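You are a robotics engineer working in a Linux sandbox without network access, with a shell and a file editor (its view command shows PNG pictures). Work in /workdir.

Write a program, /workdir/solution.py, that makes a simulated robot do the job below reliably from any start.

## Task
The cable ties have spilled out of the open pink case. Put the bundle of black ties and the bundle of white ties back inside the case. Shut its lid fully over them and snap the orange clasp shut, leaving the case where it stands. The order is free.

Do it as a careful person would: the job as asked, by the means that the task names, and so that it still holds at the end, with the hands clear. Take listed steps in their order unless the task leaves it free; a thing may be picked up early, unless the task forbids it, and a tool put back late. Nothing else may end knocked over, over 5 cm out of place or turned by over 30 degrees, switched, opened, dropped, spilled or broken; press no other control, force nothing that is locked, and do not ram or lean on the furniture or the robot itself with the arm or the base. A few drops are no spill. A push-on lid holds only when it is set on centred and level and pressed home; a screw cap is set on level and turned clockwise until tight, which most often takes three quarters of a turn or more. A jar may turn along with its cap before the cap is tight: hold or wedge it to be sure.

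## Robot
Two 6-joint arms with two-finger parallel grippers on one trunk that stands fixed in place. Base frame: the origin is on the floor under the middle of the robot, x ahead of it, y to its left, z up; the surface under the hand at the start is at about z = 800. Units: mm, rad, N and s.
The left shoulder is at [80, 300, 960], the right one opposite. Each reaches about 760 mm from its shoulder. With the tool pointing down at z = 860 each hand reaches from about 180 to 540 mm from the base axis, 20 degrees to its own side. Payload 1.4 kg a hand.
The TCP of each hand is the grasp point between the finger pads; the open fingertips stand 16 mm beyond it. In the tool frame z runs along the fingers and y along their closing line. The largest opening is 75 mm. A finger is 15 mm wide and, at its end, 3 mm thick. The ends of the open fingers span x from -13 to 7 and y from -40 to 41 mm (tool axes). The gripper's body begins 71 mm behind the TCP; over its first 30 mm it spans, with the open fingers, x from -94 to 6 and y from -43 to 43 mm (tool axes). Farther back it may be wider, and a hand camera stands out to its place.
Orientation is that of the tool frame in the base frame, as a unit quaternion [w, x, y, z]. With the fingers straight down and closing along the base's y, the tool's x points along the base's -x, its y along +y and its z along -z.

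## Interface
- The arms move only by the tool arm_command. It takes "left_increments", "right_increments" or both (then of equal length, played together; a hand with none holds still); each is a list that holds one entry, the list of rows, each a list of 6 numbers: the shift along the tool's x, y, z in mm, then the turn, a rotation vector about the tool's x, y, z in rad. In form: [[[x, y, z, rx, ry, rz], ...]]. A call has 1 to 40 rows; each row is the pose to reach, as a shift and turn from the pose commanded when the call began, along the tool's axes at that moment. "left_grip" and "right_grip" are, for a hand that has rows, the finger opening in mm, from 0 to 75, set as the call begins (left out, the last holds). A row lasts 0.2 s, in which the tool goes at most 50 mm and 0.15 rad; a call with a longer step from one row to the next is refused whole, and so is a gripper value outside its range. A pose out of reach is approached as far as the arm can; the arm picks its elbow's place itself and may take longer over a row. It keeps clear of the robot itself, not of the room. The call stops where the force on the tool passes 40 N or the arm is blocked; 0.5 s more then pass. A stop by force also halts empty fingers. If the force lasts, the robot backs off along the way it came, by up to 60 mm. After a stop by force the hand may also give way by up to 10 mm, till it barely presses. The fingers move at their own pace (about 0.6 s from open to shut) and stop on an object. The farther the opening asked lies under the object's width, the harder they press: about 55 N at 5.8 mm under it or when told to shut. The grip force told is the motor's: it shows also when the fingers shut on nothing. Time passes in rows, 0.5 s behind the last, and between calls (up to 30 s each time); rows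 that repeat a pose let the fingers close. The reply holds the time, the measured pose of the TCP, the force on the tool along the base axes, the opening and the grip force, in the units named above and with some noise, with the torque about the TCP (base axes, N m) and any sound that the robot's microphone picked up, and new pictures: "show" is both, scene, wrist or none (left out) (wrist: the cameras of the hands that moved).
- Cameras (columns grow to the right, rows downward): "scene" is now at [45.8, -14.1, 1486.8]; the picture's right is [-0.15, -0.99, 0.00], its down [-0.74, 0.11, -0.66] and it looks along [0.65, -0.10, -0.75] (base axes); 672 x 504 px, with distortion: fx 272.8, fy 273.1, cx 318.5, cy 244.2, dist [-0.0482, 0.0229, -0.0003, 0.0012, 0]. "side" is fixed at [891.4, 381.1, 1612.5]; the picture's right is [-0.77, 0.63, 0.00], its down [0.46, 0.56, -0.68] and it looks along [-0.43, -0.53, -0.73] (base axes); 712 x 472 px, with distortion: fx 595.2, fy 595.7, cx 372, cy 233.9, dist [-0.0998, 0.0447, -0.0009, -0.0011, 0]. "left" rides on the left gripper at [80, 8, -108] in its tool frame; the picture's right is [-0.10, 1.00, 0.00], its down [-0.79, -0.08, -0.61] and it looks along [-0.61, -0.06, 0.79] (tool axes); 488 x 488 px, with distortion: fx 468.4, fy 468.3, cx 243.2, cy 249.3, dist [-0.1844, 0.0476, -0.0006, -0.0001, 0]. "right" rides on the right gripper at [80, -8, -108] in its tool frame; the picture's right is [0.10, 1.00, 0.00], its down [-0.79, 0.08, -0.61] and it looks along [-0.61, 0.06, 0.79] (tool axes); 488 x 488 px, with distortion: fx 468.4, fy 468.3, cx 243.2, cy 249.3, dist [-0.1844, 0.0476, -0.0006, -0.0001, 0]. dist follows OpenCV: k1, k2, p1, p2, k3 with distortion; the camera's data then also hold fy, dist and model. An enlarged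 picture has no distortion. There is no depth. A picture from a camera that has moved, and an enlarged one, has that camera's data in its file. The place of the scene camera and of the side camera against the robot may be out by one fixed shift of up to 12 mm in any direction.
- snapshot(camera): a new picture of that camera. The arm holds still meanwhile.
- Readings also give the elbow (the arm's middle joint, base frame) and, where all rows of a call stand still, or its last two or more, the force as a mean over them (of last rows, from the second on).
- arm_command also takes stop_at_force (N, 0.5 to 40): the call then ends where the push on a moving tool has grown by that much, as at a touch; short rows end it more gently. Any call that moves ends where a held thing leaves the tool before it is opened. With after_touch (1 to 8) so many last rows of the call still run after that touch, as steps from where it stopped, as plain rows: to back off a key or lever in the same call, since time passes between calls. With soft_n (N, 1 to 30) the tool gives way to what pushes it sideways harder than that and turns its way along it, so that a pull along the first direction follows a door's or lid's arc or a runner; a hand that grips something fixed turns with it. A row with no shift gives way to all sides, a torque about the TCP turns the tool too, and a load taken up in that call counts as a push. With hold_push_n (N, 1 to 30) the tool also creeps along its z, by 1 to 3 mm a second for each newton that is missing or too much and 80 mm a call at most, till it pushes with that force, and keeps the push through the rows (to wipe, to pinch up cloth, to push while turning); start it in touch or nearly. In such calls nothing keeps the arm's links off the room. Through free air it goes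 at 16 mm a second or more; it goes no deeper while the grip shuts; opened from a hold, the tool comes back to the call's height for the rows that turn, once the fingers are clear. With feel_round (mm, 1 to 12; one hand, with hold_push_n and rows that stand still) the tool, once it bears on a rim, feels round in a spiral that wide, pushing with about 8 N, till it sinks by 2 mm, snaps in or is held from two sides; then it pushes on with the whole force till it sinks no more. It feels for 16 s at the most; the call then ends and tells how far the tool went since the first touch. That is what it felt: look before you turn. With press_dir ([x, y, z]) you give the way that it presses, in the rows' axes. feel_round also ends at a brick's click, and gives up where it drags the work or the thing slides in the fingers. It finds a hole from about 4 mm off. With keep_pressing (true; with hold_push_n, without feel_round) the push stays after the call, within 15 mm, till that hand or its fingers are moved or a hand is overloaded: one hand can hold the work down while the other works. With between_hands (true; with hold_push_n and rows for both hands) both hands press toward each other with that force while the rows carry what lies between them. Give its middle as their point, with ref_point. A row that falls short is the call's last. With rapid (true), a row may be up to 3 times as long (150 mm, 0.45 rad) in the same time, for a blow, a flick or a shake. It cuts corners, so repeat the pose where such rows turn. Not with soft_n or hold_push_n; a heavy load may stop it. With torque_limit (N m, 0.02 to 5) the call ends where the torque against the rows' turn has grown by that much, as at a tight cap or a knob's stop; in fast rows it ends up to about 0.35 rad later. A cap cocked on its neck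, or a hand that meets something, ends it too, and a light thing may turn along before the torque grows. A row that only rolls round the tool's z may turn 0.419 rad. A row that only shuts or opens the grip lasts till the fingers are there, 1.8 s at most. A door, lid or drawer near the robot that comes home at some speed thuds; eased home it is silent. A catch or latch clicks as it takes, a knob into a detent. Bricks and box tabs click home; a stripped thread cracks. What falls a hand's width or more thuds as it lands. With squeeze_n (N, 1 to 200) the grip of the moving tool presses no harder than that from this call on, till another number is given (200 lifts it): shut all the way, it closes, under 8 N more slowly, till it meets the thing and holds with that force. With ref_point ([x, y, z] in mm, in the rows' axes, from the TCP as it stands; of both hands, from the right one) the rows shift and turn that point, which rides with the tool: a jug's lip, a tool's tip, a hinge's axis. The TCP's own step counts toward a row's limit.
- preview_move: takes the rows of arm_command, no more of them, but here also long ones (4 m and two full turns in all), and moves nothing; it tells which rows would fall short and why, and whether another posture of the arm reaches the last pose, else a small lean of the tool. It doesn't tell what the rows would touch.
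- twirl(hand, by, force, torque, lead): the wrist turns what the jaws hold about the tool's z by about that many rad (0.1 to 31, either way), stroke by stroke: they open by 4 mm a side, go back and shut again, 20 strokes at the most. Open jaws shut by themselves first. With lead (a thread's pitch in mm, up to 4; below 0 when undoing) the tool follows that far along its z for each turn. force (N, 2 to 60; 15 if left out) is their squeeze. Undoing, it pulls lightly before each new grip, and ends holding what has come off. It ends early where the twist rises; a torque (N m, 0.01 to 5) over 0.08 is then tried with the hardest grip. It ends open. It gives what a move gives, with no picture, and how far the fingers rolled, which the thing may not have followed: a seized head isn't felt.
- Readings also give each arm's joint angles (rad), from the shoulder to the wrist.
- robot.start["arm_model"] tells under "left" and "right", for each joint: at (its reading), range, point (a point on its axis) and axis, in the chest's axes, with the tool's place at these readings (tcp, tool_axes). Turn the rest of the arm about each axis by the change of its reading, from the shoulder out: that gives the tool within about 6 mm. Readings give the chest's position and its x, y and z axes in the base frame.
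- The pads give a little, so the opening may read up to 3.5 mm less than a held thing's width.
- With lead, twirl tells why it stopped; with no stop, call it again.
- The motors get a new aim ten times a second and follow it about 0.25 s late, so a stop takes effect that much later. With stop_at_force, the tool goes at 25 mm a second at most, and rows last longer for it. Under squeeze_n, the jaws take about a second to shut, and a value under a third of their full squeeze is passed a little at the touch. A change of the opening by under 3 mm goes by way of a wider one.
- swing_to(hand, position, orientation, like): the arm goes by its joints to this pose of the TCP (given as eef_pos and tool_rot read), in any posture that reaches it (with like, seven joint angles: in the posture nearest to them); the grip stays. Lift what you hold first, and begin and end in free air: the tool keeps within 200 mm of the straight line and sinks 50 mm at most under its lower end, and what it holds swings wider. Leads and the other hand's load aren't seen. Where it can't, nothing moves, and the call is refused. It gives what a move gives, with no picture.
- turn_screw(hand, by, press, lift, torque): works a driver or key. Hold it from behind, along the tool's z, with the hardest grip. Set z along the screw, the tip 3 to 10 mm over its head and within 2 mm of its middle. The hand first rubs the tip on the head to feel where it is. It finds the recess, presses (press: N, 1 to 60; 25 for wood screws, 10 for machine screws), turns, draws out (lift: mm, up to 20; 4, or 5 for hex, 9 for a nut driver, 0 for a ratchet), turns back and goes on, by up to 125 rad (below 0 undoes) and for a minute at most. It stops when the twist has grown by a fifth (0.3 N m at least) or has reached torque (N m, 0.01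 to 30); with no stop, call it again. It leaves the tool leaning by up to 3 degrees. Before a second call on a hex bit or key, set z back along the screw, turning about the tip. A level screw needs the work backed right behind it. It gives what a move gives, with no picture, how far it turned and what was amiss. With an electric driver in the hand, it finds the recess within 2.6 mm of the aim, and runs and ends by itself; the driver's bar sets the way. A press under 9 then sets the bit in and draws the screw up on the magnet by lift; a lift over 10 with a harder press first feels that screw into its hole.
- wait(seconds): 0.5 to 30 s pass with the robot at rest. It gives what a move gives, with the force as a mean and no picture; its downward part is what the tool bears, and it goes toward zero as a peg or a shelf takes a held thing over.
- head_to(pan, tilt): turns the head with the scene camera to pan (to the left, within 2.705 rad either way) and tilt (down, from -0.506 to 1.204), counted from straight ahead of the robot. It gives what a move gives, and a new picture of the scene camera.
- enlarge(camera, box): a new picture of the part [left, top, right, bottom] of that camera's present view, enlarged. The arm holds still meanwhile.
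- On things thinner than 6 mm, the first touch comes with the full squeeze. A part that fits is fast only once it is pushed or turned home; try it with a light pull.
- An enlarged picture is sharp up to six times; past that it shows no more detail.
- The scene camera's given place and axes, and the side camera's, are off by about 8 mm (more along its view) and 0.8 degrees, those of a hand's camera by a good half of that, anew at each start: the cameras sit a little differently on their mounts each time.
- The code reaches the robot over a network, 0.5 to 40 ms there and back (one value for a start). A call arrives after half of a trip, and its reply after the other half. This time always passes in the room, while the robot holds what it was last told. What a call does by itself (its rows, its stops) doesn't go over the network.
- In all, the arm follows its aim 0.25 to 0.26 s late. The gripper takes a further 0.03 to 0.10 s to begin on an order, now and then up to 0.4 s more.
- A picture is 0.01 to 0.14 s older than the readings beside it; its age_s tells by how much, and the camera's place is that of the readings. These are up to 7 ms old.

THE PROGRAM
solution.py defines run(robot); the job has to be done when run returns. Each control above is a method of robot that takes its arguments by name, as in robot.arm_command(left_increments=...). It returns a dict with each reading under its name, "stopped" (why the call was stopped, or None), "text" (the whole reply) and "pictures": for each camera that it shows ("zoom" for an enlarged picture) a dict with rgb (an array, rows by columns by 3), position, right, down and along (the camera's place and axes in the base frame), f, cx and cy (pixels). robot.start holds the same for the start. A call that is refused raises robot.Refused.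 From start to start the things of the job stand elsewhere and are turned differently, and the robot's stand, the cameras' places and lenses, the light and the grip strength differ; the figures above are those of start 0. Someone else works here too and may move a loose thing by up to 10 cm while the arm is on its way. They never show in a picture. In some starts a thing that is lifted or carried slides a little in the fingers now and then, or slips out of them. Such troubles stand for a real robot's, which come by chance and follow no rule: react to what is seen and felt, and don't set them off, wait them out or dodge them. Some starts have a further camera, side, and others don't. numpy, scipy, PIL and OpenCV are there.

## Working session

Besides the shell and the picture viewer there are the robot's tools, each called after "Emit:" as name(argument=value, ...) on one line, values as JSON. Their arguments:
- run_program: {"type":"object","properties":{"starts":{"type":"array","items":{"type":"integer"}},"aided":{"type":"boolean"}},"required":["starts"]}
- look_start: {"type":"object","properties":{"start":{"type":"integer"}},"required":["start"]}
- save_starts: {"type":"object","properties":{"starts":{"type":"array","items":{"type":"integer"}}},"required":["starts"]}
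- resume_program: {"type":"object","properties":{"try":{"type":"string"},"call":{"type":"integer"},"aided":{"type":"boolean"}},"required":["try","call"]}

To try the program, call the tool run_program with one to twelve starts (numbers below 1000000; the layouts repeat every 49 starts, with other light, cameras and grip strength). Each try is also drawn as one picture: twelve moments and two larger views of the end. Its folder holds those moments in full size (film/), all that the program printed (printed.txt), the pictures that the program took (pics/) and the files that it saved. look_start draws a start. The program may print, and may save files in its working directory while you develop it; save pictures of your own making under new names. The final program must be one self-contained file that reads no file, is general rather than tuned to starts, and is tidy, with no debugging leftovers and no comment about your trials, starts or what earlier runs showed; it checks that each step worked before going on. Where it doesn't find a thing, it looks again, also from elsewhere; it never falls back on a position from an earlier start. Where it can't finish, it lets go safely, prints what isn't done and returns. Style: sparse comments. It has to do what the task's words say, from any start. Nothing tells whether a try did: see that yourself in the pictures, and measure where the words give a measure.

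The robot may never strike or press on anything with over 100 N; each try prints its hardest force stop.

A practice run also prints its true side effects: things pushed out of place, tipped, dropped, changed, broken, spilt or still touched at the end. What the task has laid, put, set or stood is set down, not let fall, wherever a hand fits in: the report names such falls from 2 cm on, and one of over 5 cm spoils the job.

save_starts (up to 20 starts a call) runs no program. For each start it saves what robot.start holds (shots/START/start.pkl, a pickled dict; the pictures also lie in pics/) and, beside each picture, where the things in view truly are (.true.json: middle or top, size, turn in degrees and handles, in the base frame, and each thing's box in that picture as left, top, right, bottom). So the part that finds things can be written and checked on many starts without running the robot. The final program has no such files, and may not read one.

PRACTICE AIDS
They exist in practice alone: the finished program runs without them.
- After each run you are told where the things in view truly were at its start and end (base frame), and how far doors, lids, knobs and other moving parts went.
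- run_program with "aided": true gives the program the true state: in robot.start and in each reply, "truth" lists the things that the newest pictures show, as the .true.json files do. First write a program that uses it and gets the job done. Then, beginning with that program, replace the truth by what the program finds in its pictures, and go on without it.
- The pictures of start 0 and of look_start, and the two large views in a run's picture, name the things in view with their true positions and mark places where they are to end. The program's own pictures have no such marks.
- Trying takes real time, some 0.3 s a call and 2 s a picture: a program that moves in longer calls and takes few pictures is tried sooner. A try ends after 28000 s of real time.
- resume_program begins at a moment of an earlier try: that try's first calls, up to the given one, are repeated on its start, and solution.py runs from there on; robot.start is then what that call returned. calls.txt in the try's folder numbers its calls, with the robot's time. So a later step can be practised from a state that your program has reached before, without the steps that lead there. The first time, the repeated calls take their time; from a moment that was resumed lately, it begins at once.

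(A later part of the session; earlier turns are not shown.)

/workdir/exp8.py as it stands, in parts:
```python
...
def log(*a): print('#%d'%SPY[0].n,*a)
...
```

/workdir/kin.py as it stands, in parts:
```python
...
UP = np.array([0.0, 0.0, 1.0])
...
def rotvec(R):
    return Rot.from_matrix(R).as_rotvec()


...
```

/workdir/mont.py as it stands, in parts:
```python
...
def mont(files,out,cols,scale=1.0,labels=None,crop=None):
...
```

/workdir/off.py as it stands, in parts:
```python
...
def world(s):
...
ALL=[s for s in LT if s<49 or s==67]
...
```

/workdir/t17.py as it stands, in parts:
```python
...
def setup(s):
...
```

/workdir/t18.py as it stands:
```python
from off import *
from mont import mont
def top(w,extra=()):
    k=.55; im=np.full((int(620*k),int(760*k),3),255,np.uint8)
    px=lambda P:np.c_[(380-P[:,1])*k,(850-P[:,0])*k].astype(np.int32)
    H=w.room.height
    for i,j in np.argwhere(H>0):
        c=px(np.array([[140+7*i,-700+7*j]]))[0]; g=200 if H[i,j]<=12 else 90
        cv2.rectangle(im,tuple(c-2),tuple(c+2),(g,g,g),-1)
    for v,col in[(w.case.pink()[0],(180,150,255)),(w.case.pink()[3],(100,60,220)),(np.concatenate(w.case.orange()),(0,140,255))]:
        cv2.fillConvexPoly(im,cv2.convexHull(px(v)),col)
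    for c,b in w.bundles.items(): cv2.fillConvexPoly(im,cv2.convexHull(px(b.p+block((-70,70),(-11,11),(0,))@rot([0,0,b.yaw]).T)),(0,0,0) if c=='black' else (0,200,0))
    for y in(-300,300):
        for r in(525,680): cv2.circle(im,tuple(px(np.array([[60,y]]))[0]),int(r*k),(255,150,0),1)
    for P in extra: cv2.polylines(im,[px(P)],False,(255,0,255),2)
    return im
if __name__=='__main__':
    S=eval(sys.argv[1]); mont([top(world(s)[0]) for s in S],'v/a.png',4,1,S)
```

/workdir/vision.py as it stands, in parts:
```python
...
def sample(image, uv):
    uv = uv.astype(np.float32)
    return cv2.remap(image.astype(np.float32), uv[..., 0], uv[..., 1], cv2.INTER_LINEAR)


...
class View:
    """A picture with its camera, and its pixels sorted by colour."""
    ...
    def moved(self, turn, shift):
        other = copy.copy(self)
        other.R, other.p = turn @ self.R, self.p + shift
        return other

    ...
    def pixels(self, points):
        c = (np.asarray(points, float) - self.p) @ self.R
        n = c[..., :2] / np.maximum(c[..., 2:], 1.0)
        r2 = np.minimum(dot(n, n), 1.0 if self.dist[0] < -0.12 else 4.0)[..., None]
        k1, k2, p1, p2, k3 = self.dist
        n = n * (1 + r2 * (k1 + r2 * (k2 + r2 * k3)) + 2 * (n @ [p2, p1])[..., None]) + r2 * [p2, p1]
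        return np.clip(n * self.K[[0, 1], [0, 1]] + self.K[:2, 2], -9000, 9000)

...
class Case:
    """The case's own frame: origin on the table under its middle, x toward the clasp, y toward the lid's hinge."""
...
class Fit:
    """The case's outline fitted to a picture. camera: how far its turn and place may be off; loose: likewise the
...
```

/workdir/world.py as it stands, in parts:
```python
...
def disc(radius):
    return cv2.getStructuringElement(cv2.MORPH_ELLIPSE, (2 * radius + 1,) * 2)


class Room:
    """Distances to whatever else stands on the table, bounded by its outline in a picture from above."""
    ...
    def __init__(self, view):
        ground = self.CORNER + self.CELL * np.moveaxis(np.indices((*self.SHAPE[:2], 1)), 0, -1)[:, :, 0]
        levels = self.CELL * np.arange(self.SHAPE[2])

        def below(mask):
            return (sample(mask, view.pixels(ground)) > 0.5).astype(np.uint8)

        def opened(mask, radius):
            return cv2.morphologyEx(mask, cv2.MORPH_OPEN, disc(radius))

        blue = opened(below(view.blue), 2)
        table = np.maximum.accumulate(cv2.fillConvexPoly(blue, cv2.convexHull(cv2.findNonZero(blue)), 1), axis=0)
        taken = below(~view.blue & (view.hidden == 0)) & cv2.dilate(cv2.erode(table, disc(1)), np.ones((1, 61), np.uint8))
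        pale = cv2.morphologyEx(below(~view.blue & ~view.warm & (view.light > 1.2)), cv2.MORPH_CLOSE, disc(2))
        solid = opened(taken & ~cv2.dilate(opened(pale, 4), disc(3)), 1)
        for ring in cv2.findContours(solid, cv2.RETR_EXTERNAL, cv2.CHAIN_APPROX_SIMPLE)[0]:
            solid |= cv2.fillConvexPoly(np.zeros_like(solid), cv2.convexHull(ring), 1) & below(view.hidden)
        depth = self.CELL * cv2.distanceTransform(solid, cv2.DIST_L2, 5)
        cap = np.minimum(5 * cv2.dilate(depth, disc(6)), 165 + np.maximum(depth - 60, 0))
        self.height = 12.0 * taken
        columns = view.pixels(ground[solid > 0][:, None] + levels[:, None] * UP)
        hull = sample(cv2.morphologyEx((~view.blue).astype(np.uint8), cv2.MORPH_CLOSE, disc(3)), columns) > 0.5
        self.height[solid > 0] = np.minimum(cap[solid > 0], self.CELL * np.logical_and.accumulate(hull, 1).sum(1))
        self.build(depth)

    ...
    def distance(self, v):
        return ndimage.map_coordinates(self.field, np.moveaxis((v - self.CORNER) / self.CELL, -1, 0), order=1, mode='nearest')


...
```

```bash
cd /workdir; cat > t26.py <<'EOF'
import pickle,sys
from task import *
from mont import mont
L=pickle.load(open('runs/020_start44/log.pkl','rb'))
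i=[i for i,l in enumerate(L) if l[0]=='head_to'][-1]
v=View(L[i][2]['pictures']['scene'])
rgb=v.rgb.astype(np.uint8)[...,::-1]
m=np.stack([v.blue*255]*3,-1).astype(np.uint8)
crop=lambda a:a[90:330,250:672].copy()
b=cv2.applyColorMap(np.clip(v.blueness*600,0,255).astype(np.uint8),cv2.COLORMAP_JET)
l=cv2.applyColorMap(np.clip(v.light*128,0,255).astype(np.uint8),cv2.COLORMAP_JET)
mont([crop(rgb),crop(m),crop(b),crop(l)],'v/a.png',2,2,['rgb','blue','blueness','light'])
EOF
python3 t26.py; cat mont.py lay.py
```

```text
import sys,cv2,numpy as np
def mont(files,out,cols,scale=1.0,labels=None,crop=None):
    ims=[]
    for i,f in enumerate(files):
        im=cv2.imread(f) if isinstance(f,str) else f
        if crop: im=im[crop[1]:crop[3],crop[0]:crop[2]]
        im=cv2.resize(im,None,fx=scale,fy=scale,interpolation=cv2.INTER_AREA if scale<1 else cv2.INTER_CUBIC)
        if labels: cv2.putText(im,str(labels[i]),(4,18),cv2.FONT_HERSHEY_SIMPLEX,0.6,(0,255,255),2)
        ims.append(im)
    h=max(i.shape[0] for i in ims); w=max(i.shape[1] for i in ims)
    rows=-(-len(ims)//cols)
    M=np.zeros((rows*h,cols*w,3),np.uint8)
    for k,im in enumerate(ims):
        r,c=divmod(k,cols); M[r*h:r*h+im.shape[0],c*w:c*w+im.shape[1]]=im
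    cv2.imwrite(out,M)
import os,json,glob,pickle
import numpy as np
def layouts():
    out={}
    for s in sorted(map(int,os.listdir('shots'))):
        T={}
        for f in glob.glob(f'shots/{s}/pics/*.true.json'):
            for t in json.load(open(f))['things']: T[t['name']]=t
        out[s]=T
    return out
```

View /workdir/v/a.png

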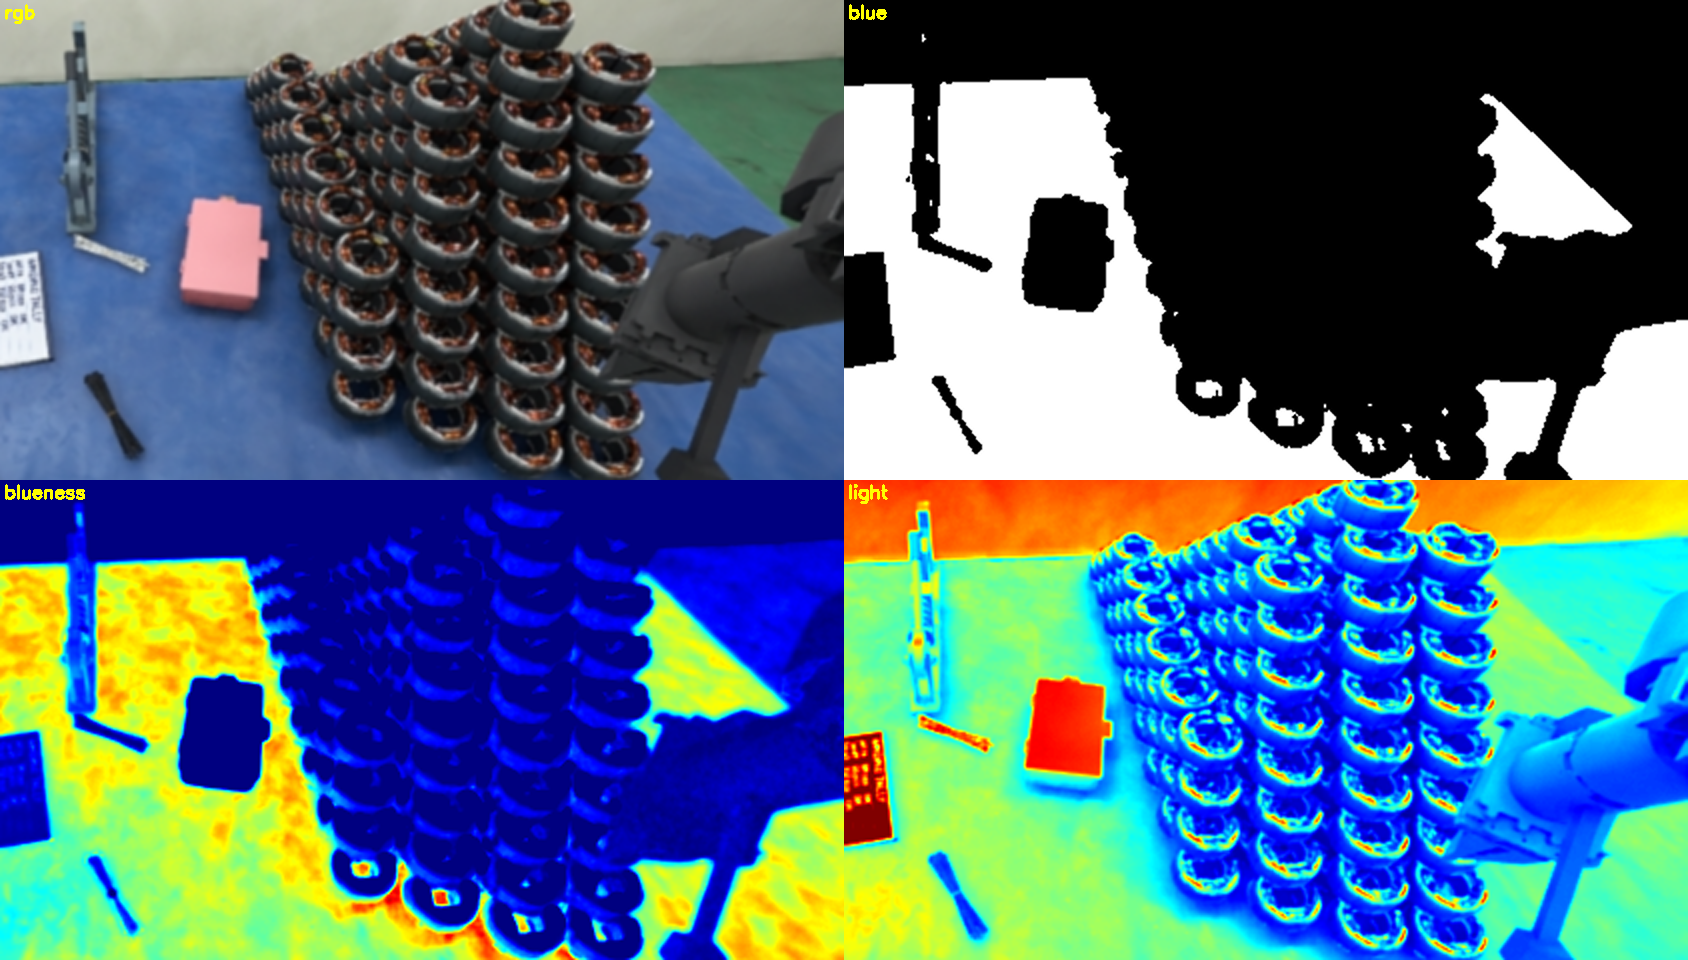

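```bash
cd /workdir; cat > t26.py <<'EOF'
import pickle,sys
from task import *
from mont import mont
np.set_printoptions(suppress=True,precision=1,linewidth=200)
L=pickle.load(open('runs/020_start44/log.pkl','rb'))
i=[i for i,l in enumerate(L) if l[0]=='head_to'][-1]
v=View(L[i][2]['pictures']['scene']); z=View(L[i+1][2]['pictures']['zoom'])
T={t['name']:t for t in L[i][2]['truth']}
st=[t for t in L[i][2]['truth'] if t['name']=='wound stator']
print(st[0])
c=T['pink case']; case=Case(c['centre'],np.radians(c['yaw']),0.)
f=Fit(z,case,(0.012,9),(0,0,0,0.3),(15,5,1.2)); print(f.length,f.share,f.view.p-z.p,np.degrees(rotvec(f.view.R@z.R.T)))
f2=Fit(z,case,(0.012,9),(30,.3,.2,0.3),(15,5,1.2)); print('free',f2.case.p-case.p,f2.view.p-z.p,np.degrees(rotvec(f2.view.R@z.R.T)))
v=v.moved(f.view.R@z.R.T,f.view.p-z.p)
k=5
im=cv2.resize(v.rgb.astype(np.uint8)[...,::-1],None,fx=k,fy=k,interpolation=cv2.INTER_CUBIC)
m=cv2.resize(v.blue.astype(np.uint8),None,fx=k,fy=k,interpolation=cv2.INTER_NEAREST)
cv2.drawContours(im,cv2.findContours(m,cv2.RETR_LIST,cv2.CHAIN_APPROX_NONE)[0],-1,(0,255,255),1)
a=np.linspace(0,2*np.pi,40)
for t in st:
    p=np.array(t['centre'])
    if p[1]>-345 and p[2]<830:
        print(p)
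        for h,col in((800,(0,0,255)),(824,(0,255,0))):
            P=np.c_[p[0]+42.5*np.cos(a),p[1]+42.5*np.sin(a),h+0*a]
            cv2.polylines(im,[((v.pixels(P)+.5)*k).astype(np.int32)],False,col,1)
cv2.imwrite('v/a.png',im[110*k:320*k,320*k:500*k])
EOF
python3 t26.py
```

```text
{'name': 'wound stator', 'centre': [372.0, -513.0, 898.0], 'size': [85.0, 85.0, 49.0], 'yaw': 179.0, 'tilt': 0, 'foot_top_z': [874.0, 923.0]}
592 0.981042654028436 [  8.5 -11.3  -8.7] [-0.  -0.5  0.3]
free [-7.4  9.2  0. ] [ 0.7 -0.8 -9.3] [ 0.1 -0.6  0.1]
```

View /workdir/v/a.png

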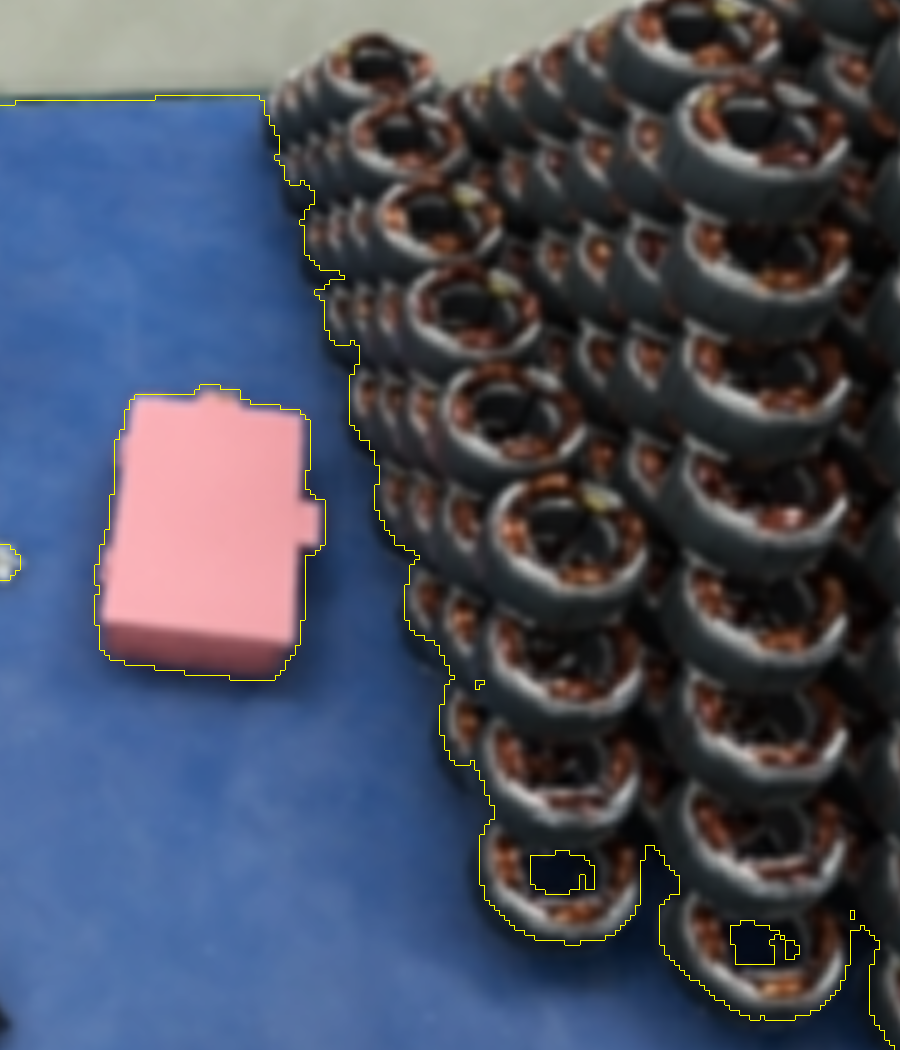

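```bash
cd /workdir; cat > t27.py <<'EOF'
import pickle,sys,glob,json
from task import *
import t17
np.set_printoptions(suppress=True,precision=1,linewidth=200)
for s in (0,1,13,19,20,30,33,44):
    arms,v,case,B=t17.setup(s); room=Room(v)
    L=pickle.load(open(f'runs/015_start{s}/log.pkl','rb'))
    st=np.array([t['centre'] for l in L for t in l[2].get('truth',[]) if t['name']=='wound stator'])
    y0=st[:,1].max(); row=st[st[:,1]>y0-20]
    a=np.linspace(0,2*np.pi,24)
    ring=np.c_[42.5*np.cos(a),42.5*np.sin(a),0*a]
    d=room.distance(st[:,None]+ring+[0,0,14]).max(1)
    # bottom layer under the first row
    bot=np.c_[np.arange(row[:,0].min(),900,88),np.full(len(np.arange(row[:,0].min(),900,88)),np.median(row[:,1])),np.full(len(np.arange(row[:,0].min(),900,88)),824)]
    side=room.distance(bot+[0,42.5,0])
    print(s,'row y',np.median(row[:,1]),'x0',row[:,0].min(),'ztop',row[:,2].max(),'side',side,'| worst',[(st[k],d[k].round()) for k in np.argsort(-d)[:8:3]])
EOF
python3 t27.py
```

```text
0 row y -380.0 x0 420.0 ztop 935.0 side [17.2 16.5 14.5 10.4 16.  23.8] | worst [(array([ 464., -380.,  861.]), np.float64(28.0)), (array([ 464., -380.,  861.]), np.float64(28.0)), (array([ 508., -379.,  898.]), np.float64(25.0))]
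1 row y -329.0 x0 420.0 ztop 898.0 side [18.  20.4 21.7 20.  25.3 27.9] | worst [(array([ 464., -330.,  861.]), np.float64(28.0)), (array([ 508., -330.,  824.]), np.float64(27.0)), (array([ 335., -514.,  824.]), np.float64(24.0))]
13 row y -329.0 x0 420.0 ztop 898.0 side [18.  18.5 11.  13.8 24.7 27.9] | worst [(array([ 335., -514.,  824.]), np.float64(28.0)), (array([ 335., -514.,  824.]), np.float64(28.0)), (array([ 375., -422.,  824.]), np.float64(25.0))]
19 row y -329.5 x0 420.0 ztop 935.0 side [17.5 20.  11.9 17.5 24.7 29.5] | worst [(array([ 335., -514.,  824.]), np.float64(28.0)), (array([ 335., -514.,  824.]), np.float64(28.0)), (array([ 375., -422.,  824.]), np.float64(25.0))]
20 row y -379.5 x0 420.0 ztop 935.0 side [16.5 19.1 17.5 10.  18.6 23.5] | worst [(array([ 508., -379.,  898.]), np.float64(27.0)), (array([ 552., -381.,  935.]), np.float64(24.0)), (array([ 420., -379.,  824.]), np.float64(24.0))]
30 row y -330.0 x0 420.0 ztop 935.0 side [10.  10.  10.  10.  10.  12.4] | worst [(array([ 420., -329.,  824.]), np.float64(19.0)), (array([ 375., -422.,  824.]), np.float64(15.0)), (array([ 375., -422.,  824.]), np.float64(15.0))]
33 row y -329.0 x0 470.0 ztop 898.0 side [11.  11.5 11.  11.  18. ] | worst [(array([ 514., -330.,  861.]), np.float64(17.0)), (array([ 558., -330.,  824.]), np.float64(15.0)), (array([ 425., -422.,  824.]), np.float64(14.0))]
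44 row y -329.0 x0 370.0 ztop 898.0 side [11.  11.9 11.  17.3 16.1 18.3 28.3] | worst [(array([ 414., -330.,  861.]), np.float64(22.0)), (array([ 458., -330.,  824.]), np.float64(18.0)), (array([ 501., -421.,  972.]), np.float64(12.0))]
```

```bash
cd /workdir; cat > t28.py <<'EOF'
import pickle,sys,glob,json
from task import *
import t17
from mont import mont
np.set_printoptions(suppress=True,precision=2,linewidth=220)
ims=[]
for s in (0,1,13,19,20,30,33,44):
    arms,v,case,B=t17.setup(s)
    L=pickle.load(open(f'runs/015_start{s}/log.pkl','rb'))
    st=np.array([t['centre'] for l in L for t in l[2].get('truth',[]) if t['name']=='wound stator'])
    y0=st[:,1].max(); row=st[st[:,1]>y0-20]; y=np.median(row[:,1])+42.5
    xs=row[:,0].min()+88*np.arange(1,5)
    dy=np.arange(-30,41,5.)
    P=np.stack(np.broadcast_arrays(xs[:,None],y+dy,800.),-1); uv=v.pixels(P)
    print(s,'light',sample(v.light,uv).mean(0)); print('   blue',sample(v.blueness,uv).mean(0))
    g=Room.CORNER+2*np.moveaxis(np.indices((340,220,1)),0,-1)[:,:,0]+[130,150,0]
    top=sample((v.rgb/255)**.6*255,v.pixels(g)).astype(np.uint8)[...,::-1].copy()
    for x in row[:,0].min()+88*np.arange(6): cv2.circle(top,(int((y-42.5+550)/2),int((x-270)/2)),21,(0,0,255),1)
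    ims.append(top[::-1,::-1].copy())
mont(ims,'v/a.png',4,1.7)
EOF
python3 t28.py
```

```text
0 light [0.38 0.3  0.28 0.3  0.4  0.5  0.58 0.67 0.73 0.75 0.75 0.76 0.76 0.75 0.75]
   blue [0.01 0.04 0.07 0.13 0.19 0.22 0.21 0.18 0.16 0.15 0.14 0.13 0.13 0.13 0.13]
1 light [0.4  0.34 0.31 0.37 0.52 0.62 0.67 0.72 0.76 0.79 0.81 0.84 0.85 0.86 0.87]
   blue [0.12 0.13 0.17 0.23 0.26 0.27 0.28 0.28 0.28 0.28 0.28 0.27 0.27 0.27 0.27]
13 light [0.39 0.4  0.29 0.28 0.37 0.52 0.58 0.71 0.74 0.76 0.77 0.76 0.76 0.75 0.75]
   blue [0.05 0.06 0.1  0.15 0.22 0.26 0.26 0.2  0.17 0.15 0.16 0.16 0.16 0.16 0.16]
19 light [0.38 0.4  0.31 0.27 0.37 0.52 0.6  0.64 0.67 0.71 0.74 0.71 0.69 0.68 0.67]
   blue [0.08 0.08 0.13 0.2  0.25 0.27 0.29 0.3  0.28 0.24 0.2  0.17 0.16 0.16 0.15]
20 light [0.38 0.35 0.29 0.28 0.33 0.47 0.56 0.61 0.66 0.7  0.7  0.7  0.72 0.79 0.77]
   blue [0.09 0.1  0.12 0.16 0.23 0.28 0.3  0.29 0.26 0.22 0.21 0.2  0.17 0.12 0.09]
30 light [0.83 0.89 0.85 0.83 0.85 0.92 1.01 1.18 1.35 1.38 1.37 1.37 1.37 1.36 1.29]
   blue [-0.07 -0.06 -0.06 -0.05 -0.04 -0.05 -0.07 -0.11 -0.13 -0.14 -0.15 -0.15 -0.16 -0.15 -0.15]
33 light [0.37 0.41 0.33 0.3  0.36 0.51 0.61 0.65 0.69 0.71 0.72 0.73 0.74 0.77 0.85]
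   blue [0.03 0.04 0.06 0.1  0.17 0.22 0.25 0.26 0.26 0.26 0.26 0.25 0.24 0.2  0.16]
44 light [0.42 0.43 0.42 0.32 0.34 0.48 0.6  0.65 0.69 0.71 0.72 0.74 0.78 0.73 0.71]
   blue [0.06 0.08 0.09 0.14 0.21 0.26 0.27 0.28 0.28 0.28 0.28 0.25 0.2  0.16 0.15]
```

View /workdir/v/a.png

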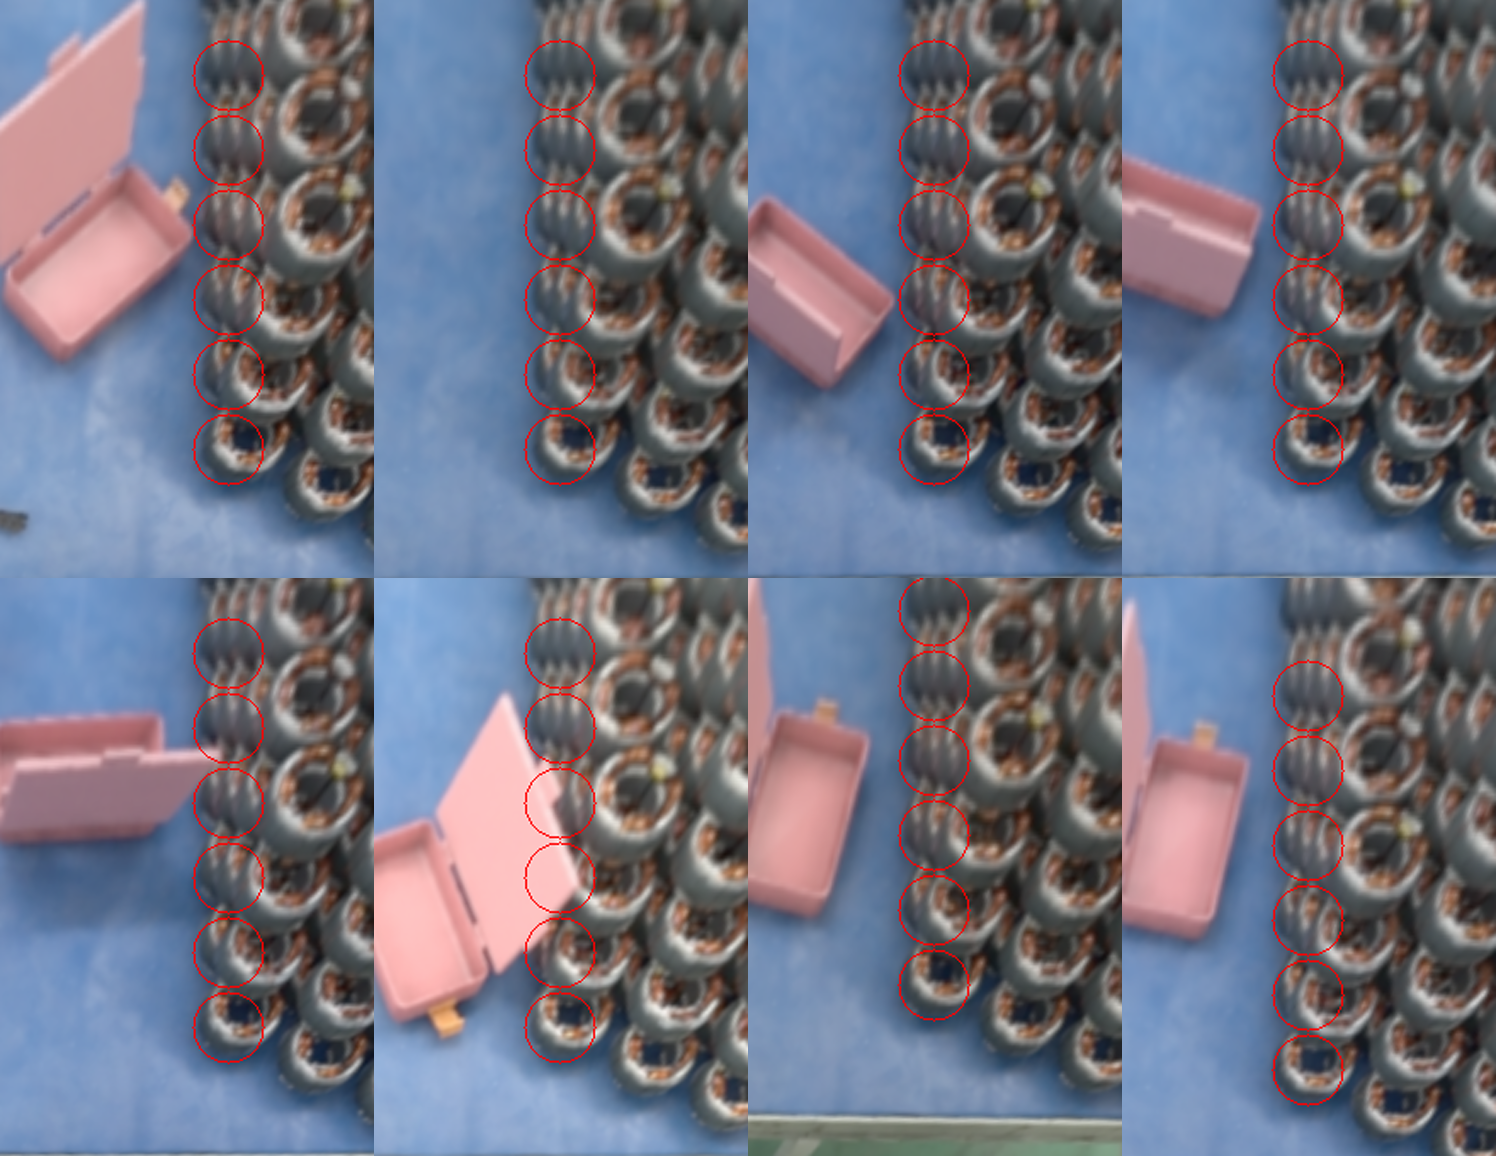

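```bash
cd /workdir; mkdir -p old/c5; cp kin.py vision.py arm.py world.py plan.py task.py old/c5/
python3 - <<'EOF'
s=open('world.py').read()
s=s.replace("""        def below(mask):
            return (sample(mask, view.pixels(ground)) > 0.5).astype(np.uint8)
""","""        def below(mask, z=0):
            return (sample(mask, view.pixels(ground + z * UP)) > 0.5).astype(np.uint8)
""")
s=s.replace("""        for ring in cv2.findContours(solid""","""        # The foot of a large thing lies in shadow and mirrors the table's blue.
        dim = ~view.blue | (view.light < 0.55)
        solid |= below(dim & (view.hidden == 0), levels[2]) & cv2.dilate(opened(solid, 8), disc(4))
        for ring in cv2.findContours(solid""")
s=s.replace("""        hull = sample(cv2.morphologyEx((~view.blue).astype(np.uint8), cv2.MORPH_CLOSE, disc(3)), columns) > 0.5
""","""        hull = (sample(cv2.morphologyEx(dim.astype(np.uint8), cv2.MORPH_CLOSE, disc(3)), columns) > 0.5) | (levels < 14)
""")
open('world.py','w').write(s)
EOF
python3 t27.py | cut -c1-260; python3 t17.py "[0,1,13,19,20,30,33,44]"
```

```text
0 row y -380.0 x0 420.0 ztop 935.0 side [ 17.2   1.2 -15.2 -15.5   1.2   1.2] | worst [(array([ 420., -379.,  824.]), np.float64(22.0)), (array([ 375., -472.,  824.]), np.float64(20.0)), (array([ 375., -472.,  824.]), np.float64(20.0))]
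1 row y -329.0 x0 420.0 ztop 898.0 side [18.  4.  4.  4.  4.  4.] | worst [(array([ 335., -514.,  824.]), np.float64(24.0)), (array([ 335., -514.,  824.]), np.float64(24.0)), (array([ 375., -422.,  824.]), np.float64(23.0))]
13 row y -329.0 x0 420.0 ztop 898.0 side [ 18.   -0.6 -10.8   0.9  -3.4   4. ] | worst [(array([ 335., -514.,  824.]), np.float64(28.0)), (array([ 335., -514.,  824.]), np.float64(28.0)), (array([ 375., -422.,  824.]), np.float64(25.0))]
19 row y -329.5 x0 420.0 ztop 935.0 side [17.5 17.5 -7.  -7.   3.5  3.5] | worst [(array([ 335., -514.,  824.]), np.float64(28.0)), (array([ 335., -514.,  824.]), np.float64(28.0)), (array([ 375., -422.,  824.]), np.float64(25.0))]
20 row y -379.5 x0 420.0 ztop 935.0 side [16.5  2.  -7.9 -7.4  2.   2. ] | worst [(array([ 420., -379.,  824.]), np.float64(23.0)), (array([ 420., -379.,  824.]), np.float64(23.0)), (array([ 335., -564.,  824.]), np.float64(22.0))]
30 row y -330.0 x0 420.0 ztop 935.0 side [10.  -7.3 -7.5 -7.5 -7.5 -7.5] | worst [(array([ 420., -329.,  824.]), np.float64(19.0)), (array([ 375., -422.,  824.]), np.float64(15.0)), (array([ 335., -514.,  824.]), np.float64(15.0))]
33 row y -329.0 x0 470.0 ztop 898.0 side [11.  -6.3 -6.3 -6.3  3.8] | worst [(array([ 425., -422.,  824.]), np.float64(14.0)), (array([ 425., -422.,  824.]), np.float64(14.0)), (array([ 385., -514.,  824.]), np.float64(12.0))]
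44 row y -329.0 x0 370.0 ztop 898.0 side [11.  -6.3 -6.3 -0.6  4.   4.   4. ] | worst [(array([ 370., -329.,  824.]), np.float64(15.0)), (array([ 325., -422.,  824.]), np.float64(12.0)), (array([ 285., -514.,  824.]), np.float64(9.0))]
0 0.6598670482635498
1 0.7871050834655762
13 0.6056506633758545
19 0.5864698886871338
20 0.5180051326751709
30 0.6198232173919678
33 0.5756919384002686
44 0.6185681819915771
```

View /workdir/v/a.png

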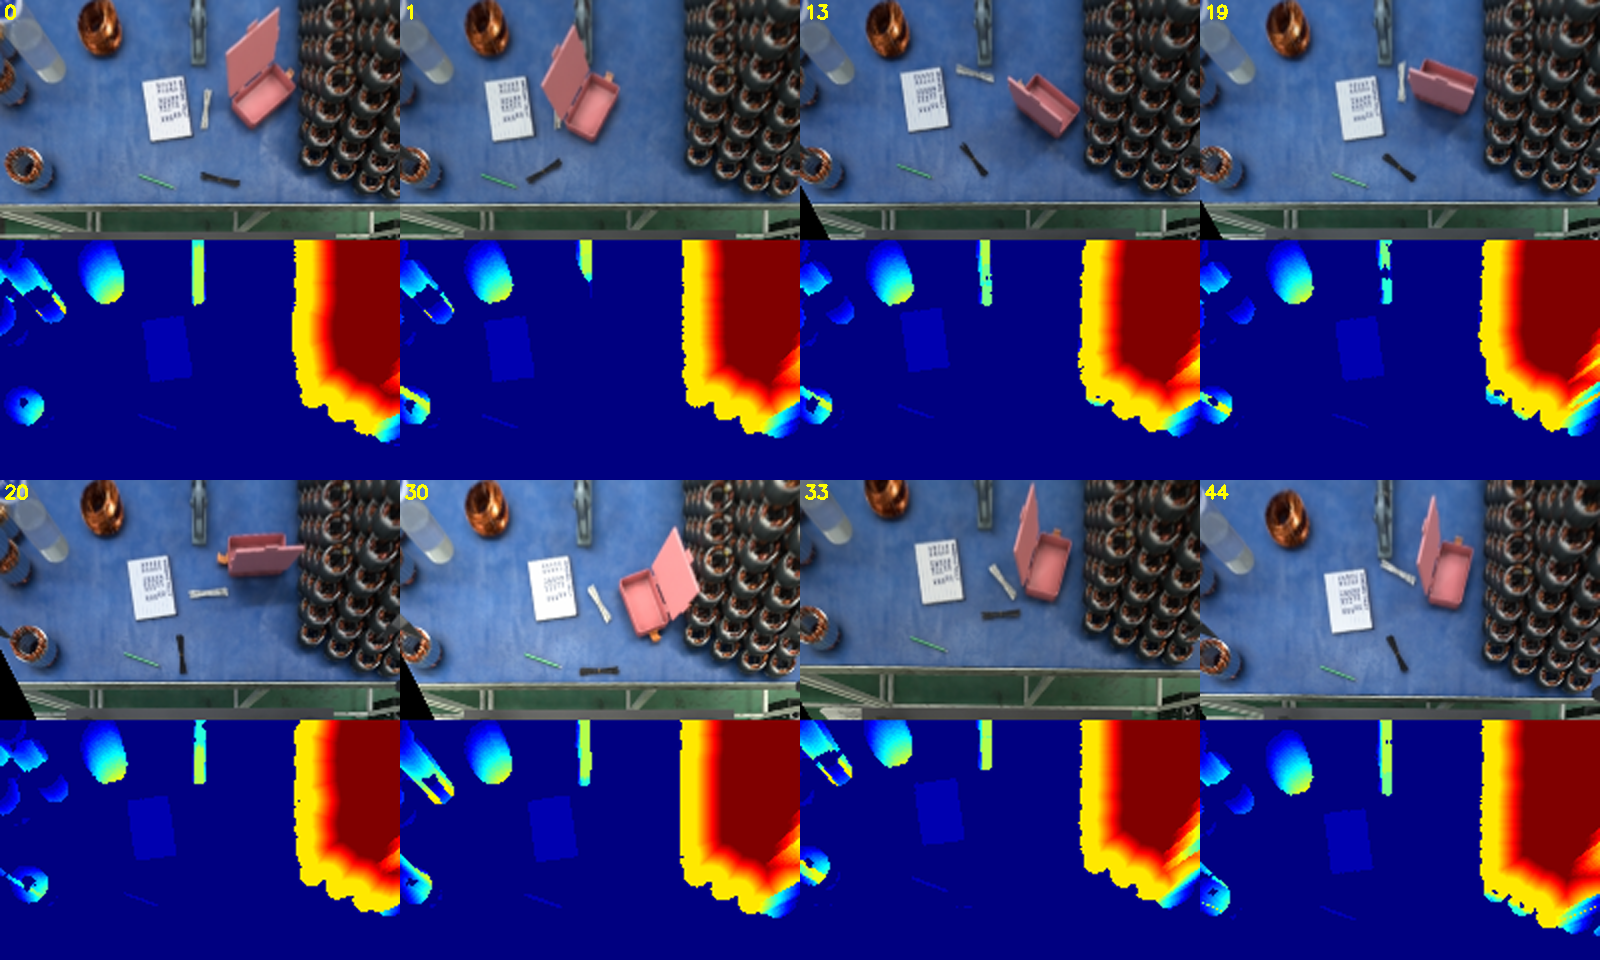

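```bash
cd /workdir; python3 - <<'EOF'
s=open('world.py').read()
s=s.replace("""        solid |= below(dim & (view.hidden == 0), levels[2]) & cv2.dilate(opened(solid, 8), disc(4))
""","""        foot = cv2.dilate(solid & cv2.dilate(opened(solid, 8), disc(12)), disc(4))
        solid |= foot & below(dim & (view.hidden == 0), levels[2])
""")
open('world.py','w').write(s)
EOF
python3 t27.py | cut -c1-260; rm v/room*.pkl; export OMP_NUM_THREADS=1; (python3 -c "
from off import *
for s in ALL[::2]: world(s)" & python3 -c "
from off import *
for s in ALL[1::2]: world(s)"; wait); python3 t18.py "[0,5,15,23,25,31,33,35,40,42,43,44,46,1,13,38]"
```

```text
0 row y -380.0 x0 420.0 ztop 935.0 side [ -7.6   1.2 -15.7 -22.5   1.2   1.2] | worst [(array([ 508., -379.,  898.]), np.float64(3.0)), (array([ 420., -379.,  824.]), np.float64(1.0)), (array([ 464., -380.,  861.]), np.float64(-0.0))]
1 row y -329.0 x0 420.0 ztop 898.0 side [4.  4.  3.7 4.  4.  4. ] | worst [(array([ 552., -329.,  861.]), np.float64(10.0)), (array([ 508., -330.,  824.]), np.float64(5.0)), (array([ 335., -514.,  824.]), np.float64(-4.0))]
13 row y -329.0 x0 420.0 ztop 898.0 side [ -6.3  -0.6 -10.8   0.9  -3.4   2.3] | worst [(array([ 408., -606.,  898.]), np.float64(4.0)), (array([ 420., -329.,  824.]), np.float64(3.0)), (array([ 364., -605.,  861.]), np.float64(1.0))]
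19 row y -329.5 x0 420.0 ztop 935.0 side [-7.   3.5 -7.  -7.   3.5  3.5] | worst [(array([ 552., -329.,  861.]), np.float64(5.0)), (array([ 452., -606.,  935.]), np.float64(4.0)), (array([ 508., -330.,  824.]), np.float64(3.0))]
20 row y -379.5 x0 420.0 ztop 935.0 side [ -8.   -8.   -7.9 -11.7   2.    2. ] | worst [(array([ 464., -380.,  861.]), np.float64(1.0)), (array([ 464., -380.,  861.]), np.float64(1.0)), (array([ 420., -379.,  824.]), np.float64(-5.0))]
30 row y -330.0 x0 420.0 ztop 935.0 side [ -7.5 -11.  -14.5 -14.5 -14.5  -7.5] | worst [(array([ 364., -605.,  861.]), np.float64(-1.0)), (array([ 508., -330.,  898.]), np.float64(-1.0)), (array([ 464., -330.,  861.]), np.float64(-7.0))]
33 row y -329.0 x0 470.0 ztop 898.0 side [-6.3 -6.3 -6.3 -6.3  3.8] | worst [(array([ 370., -607.,  824.]), np.float64(5.0)), (array([ 602., -329.,  861.]), np.float64(1.0)), (array([ 414., -605.,  861.]), np.float64(-2.0))]
44 row y -329.0 x0 370.0 ztop 898.0 side [-6.7 -6.3 -6.3 -0.6  4.   4.   4. ] | worst [(array([ 502., -329.,  861.]), np.float64(1.0)), (array([ 458., -330.,  824.]), np.float64(-4.0)), (array([ 285., -514.,  824.]), np.float64(-12.0))]
```

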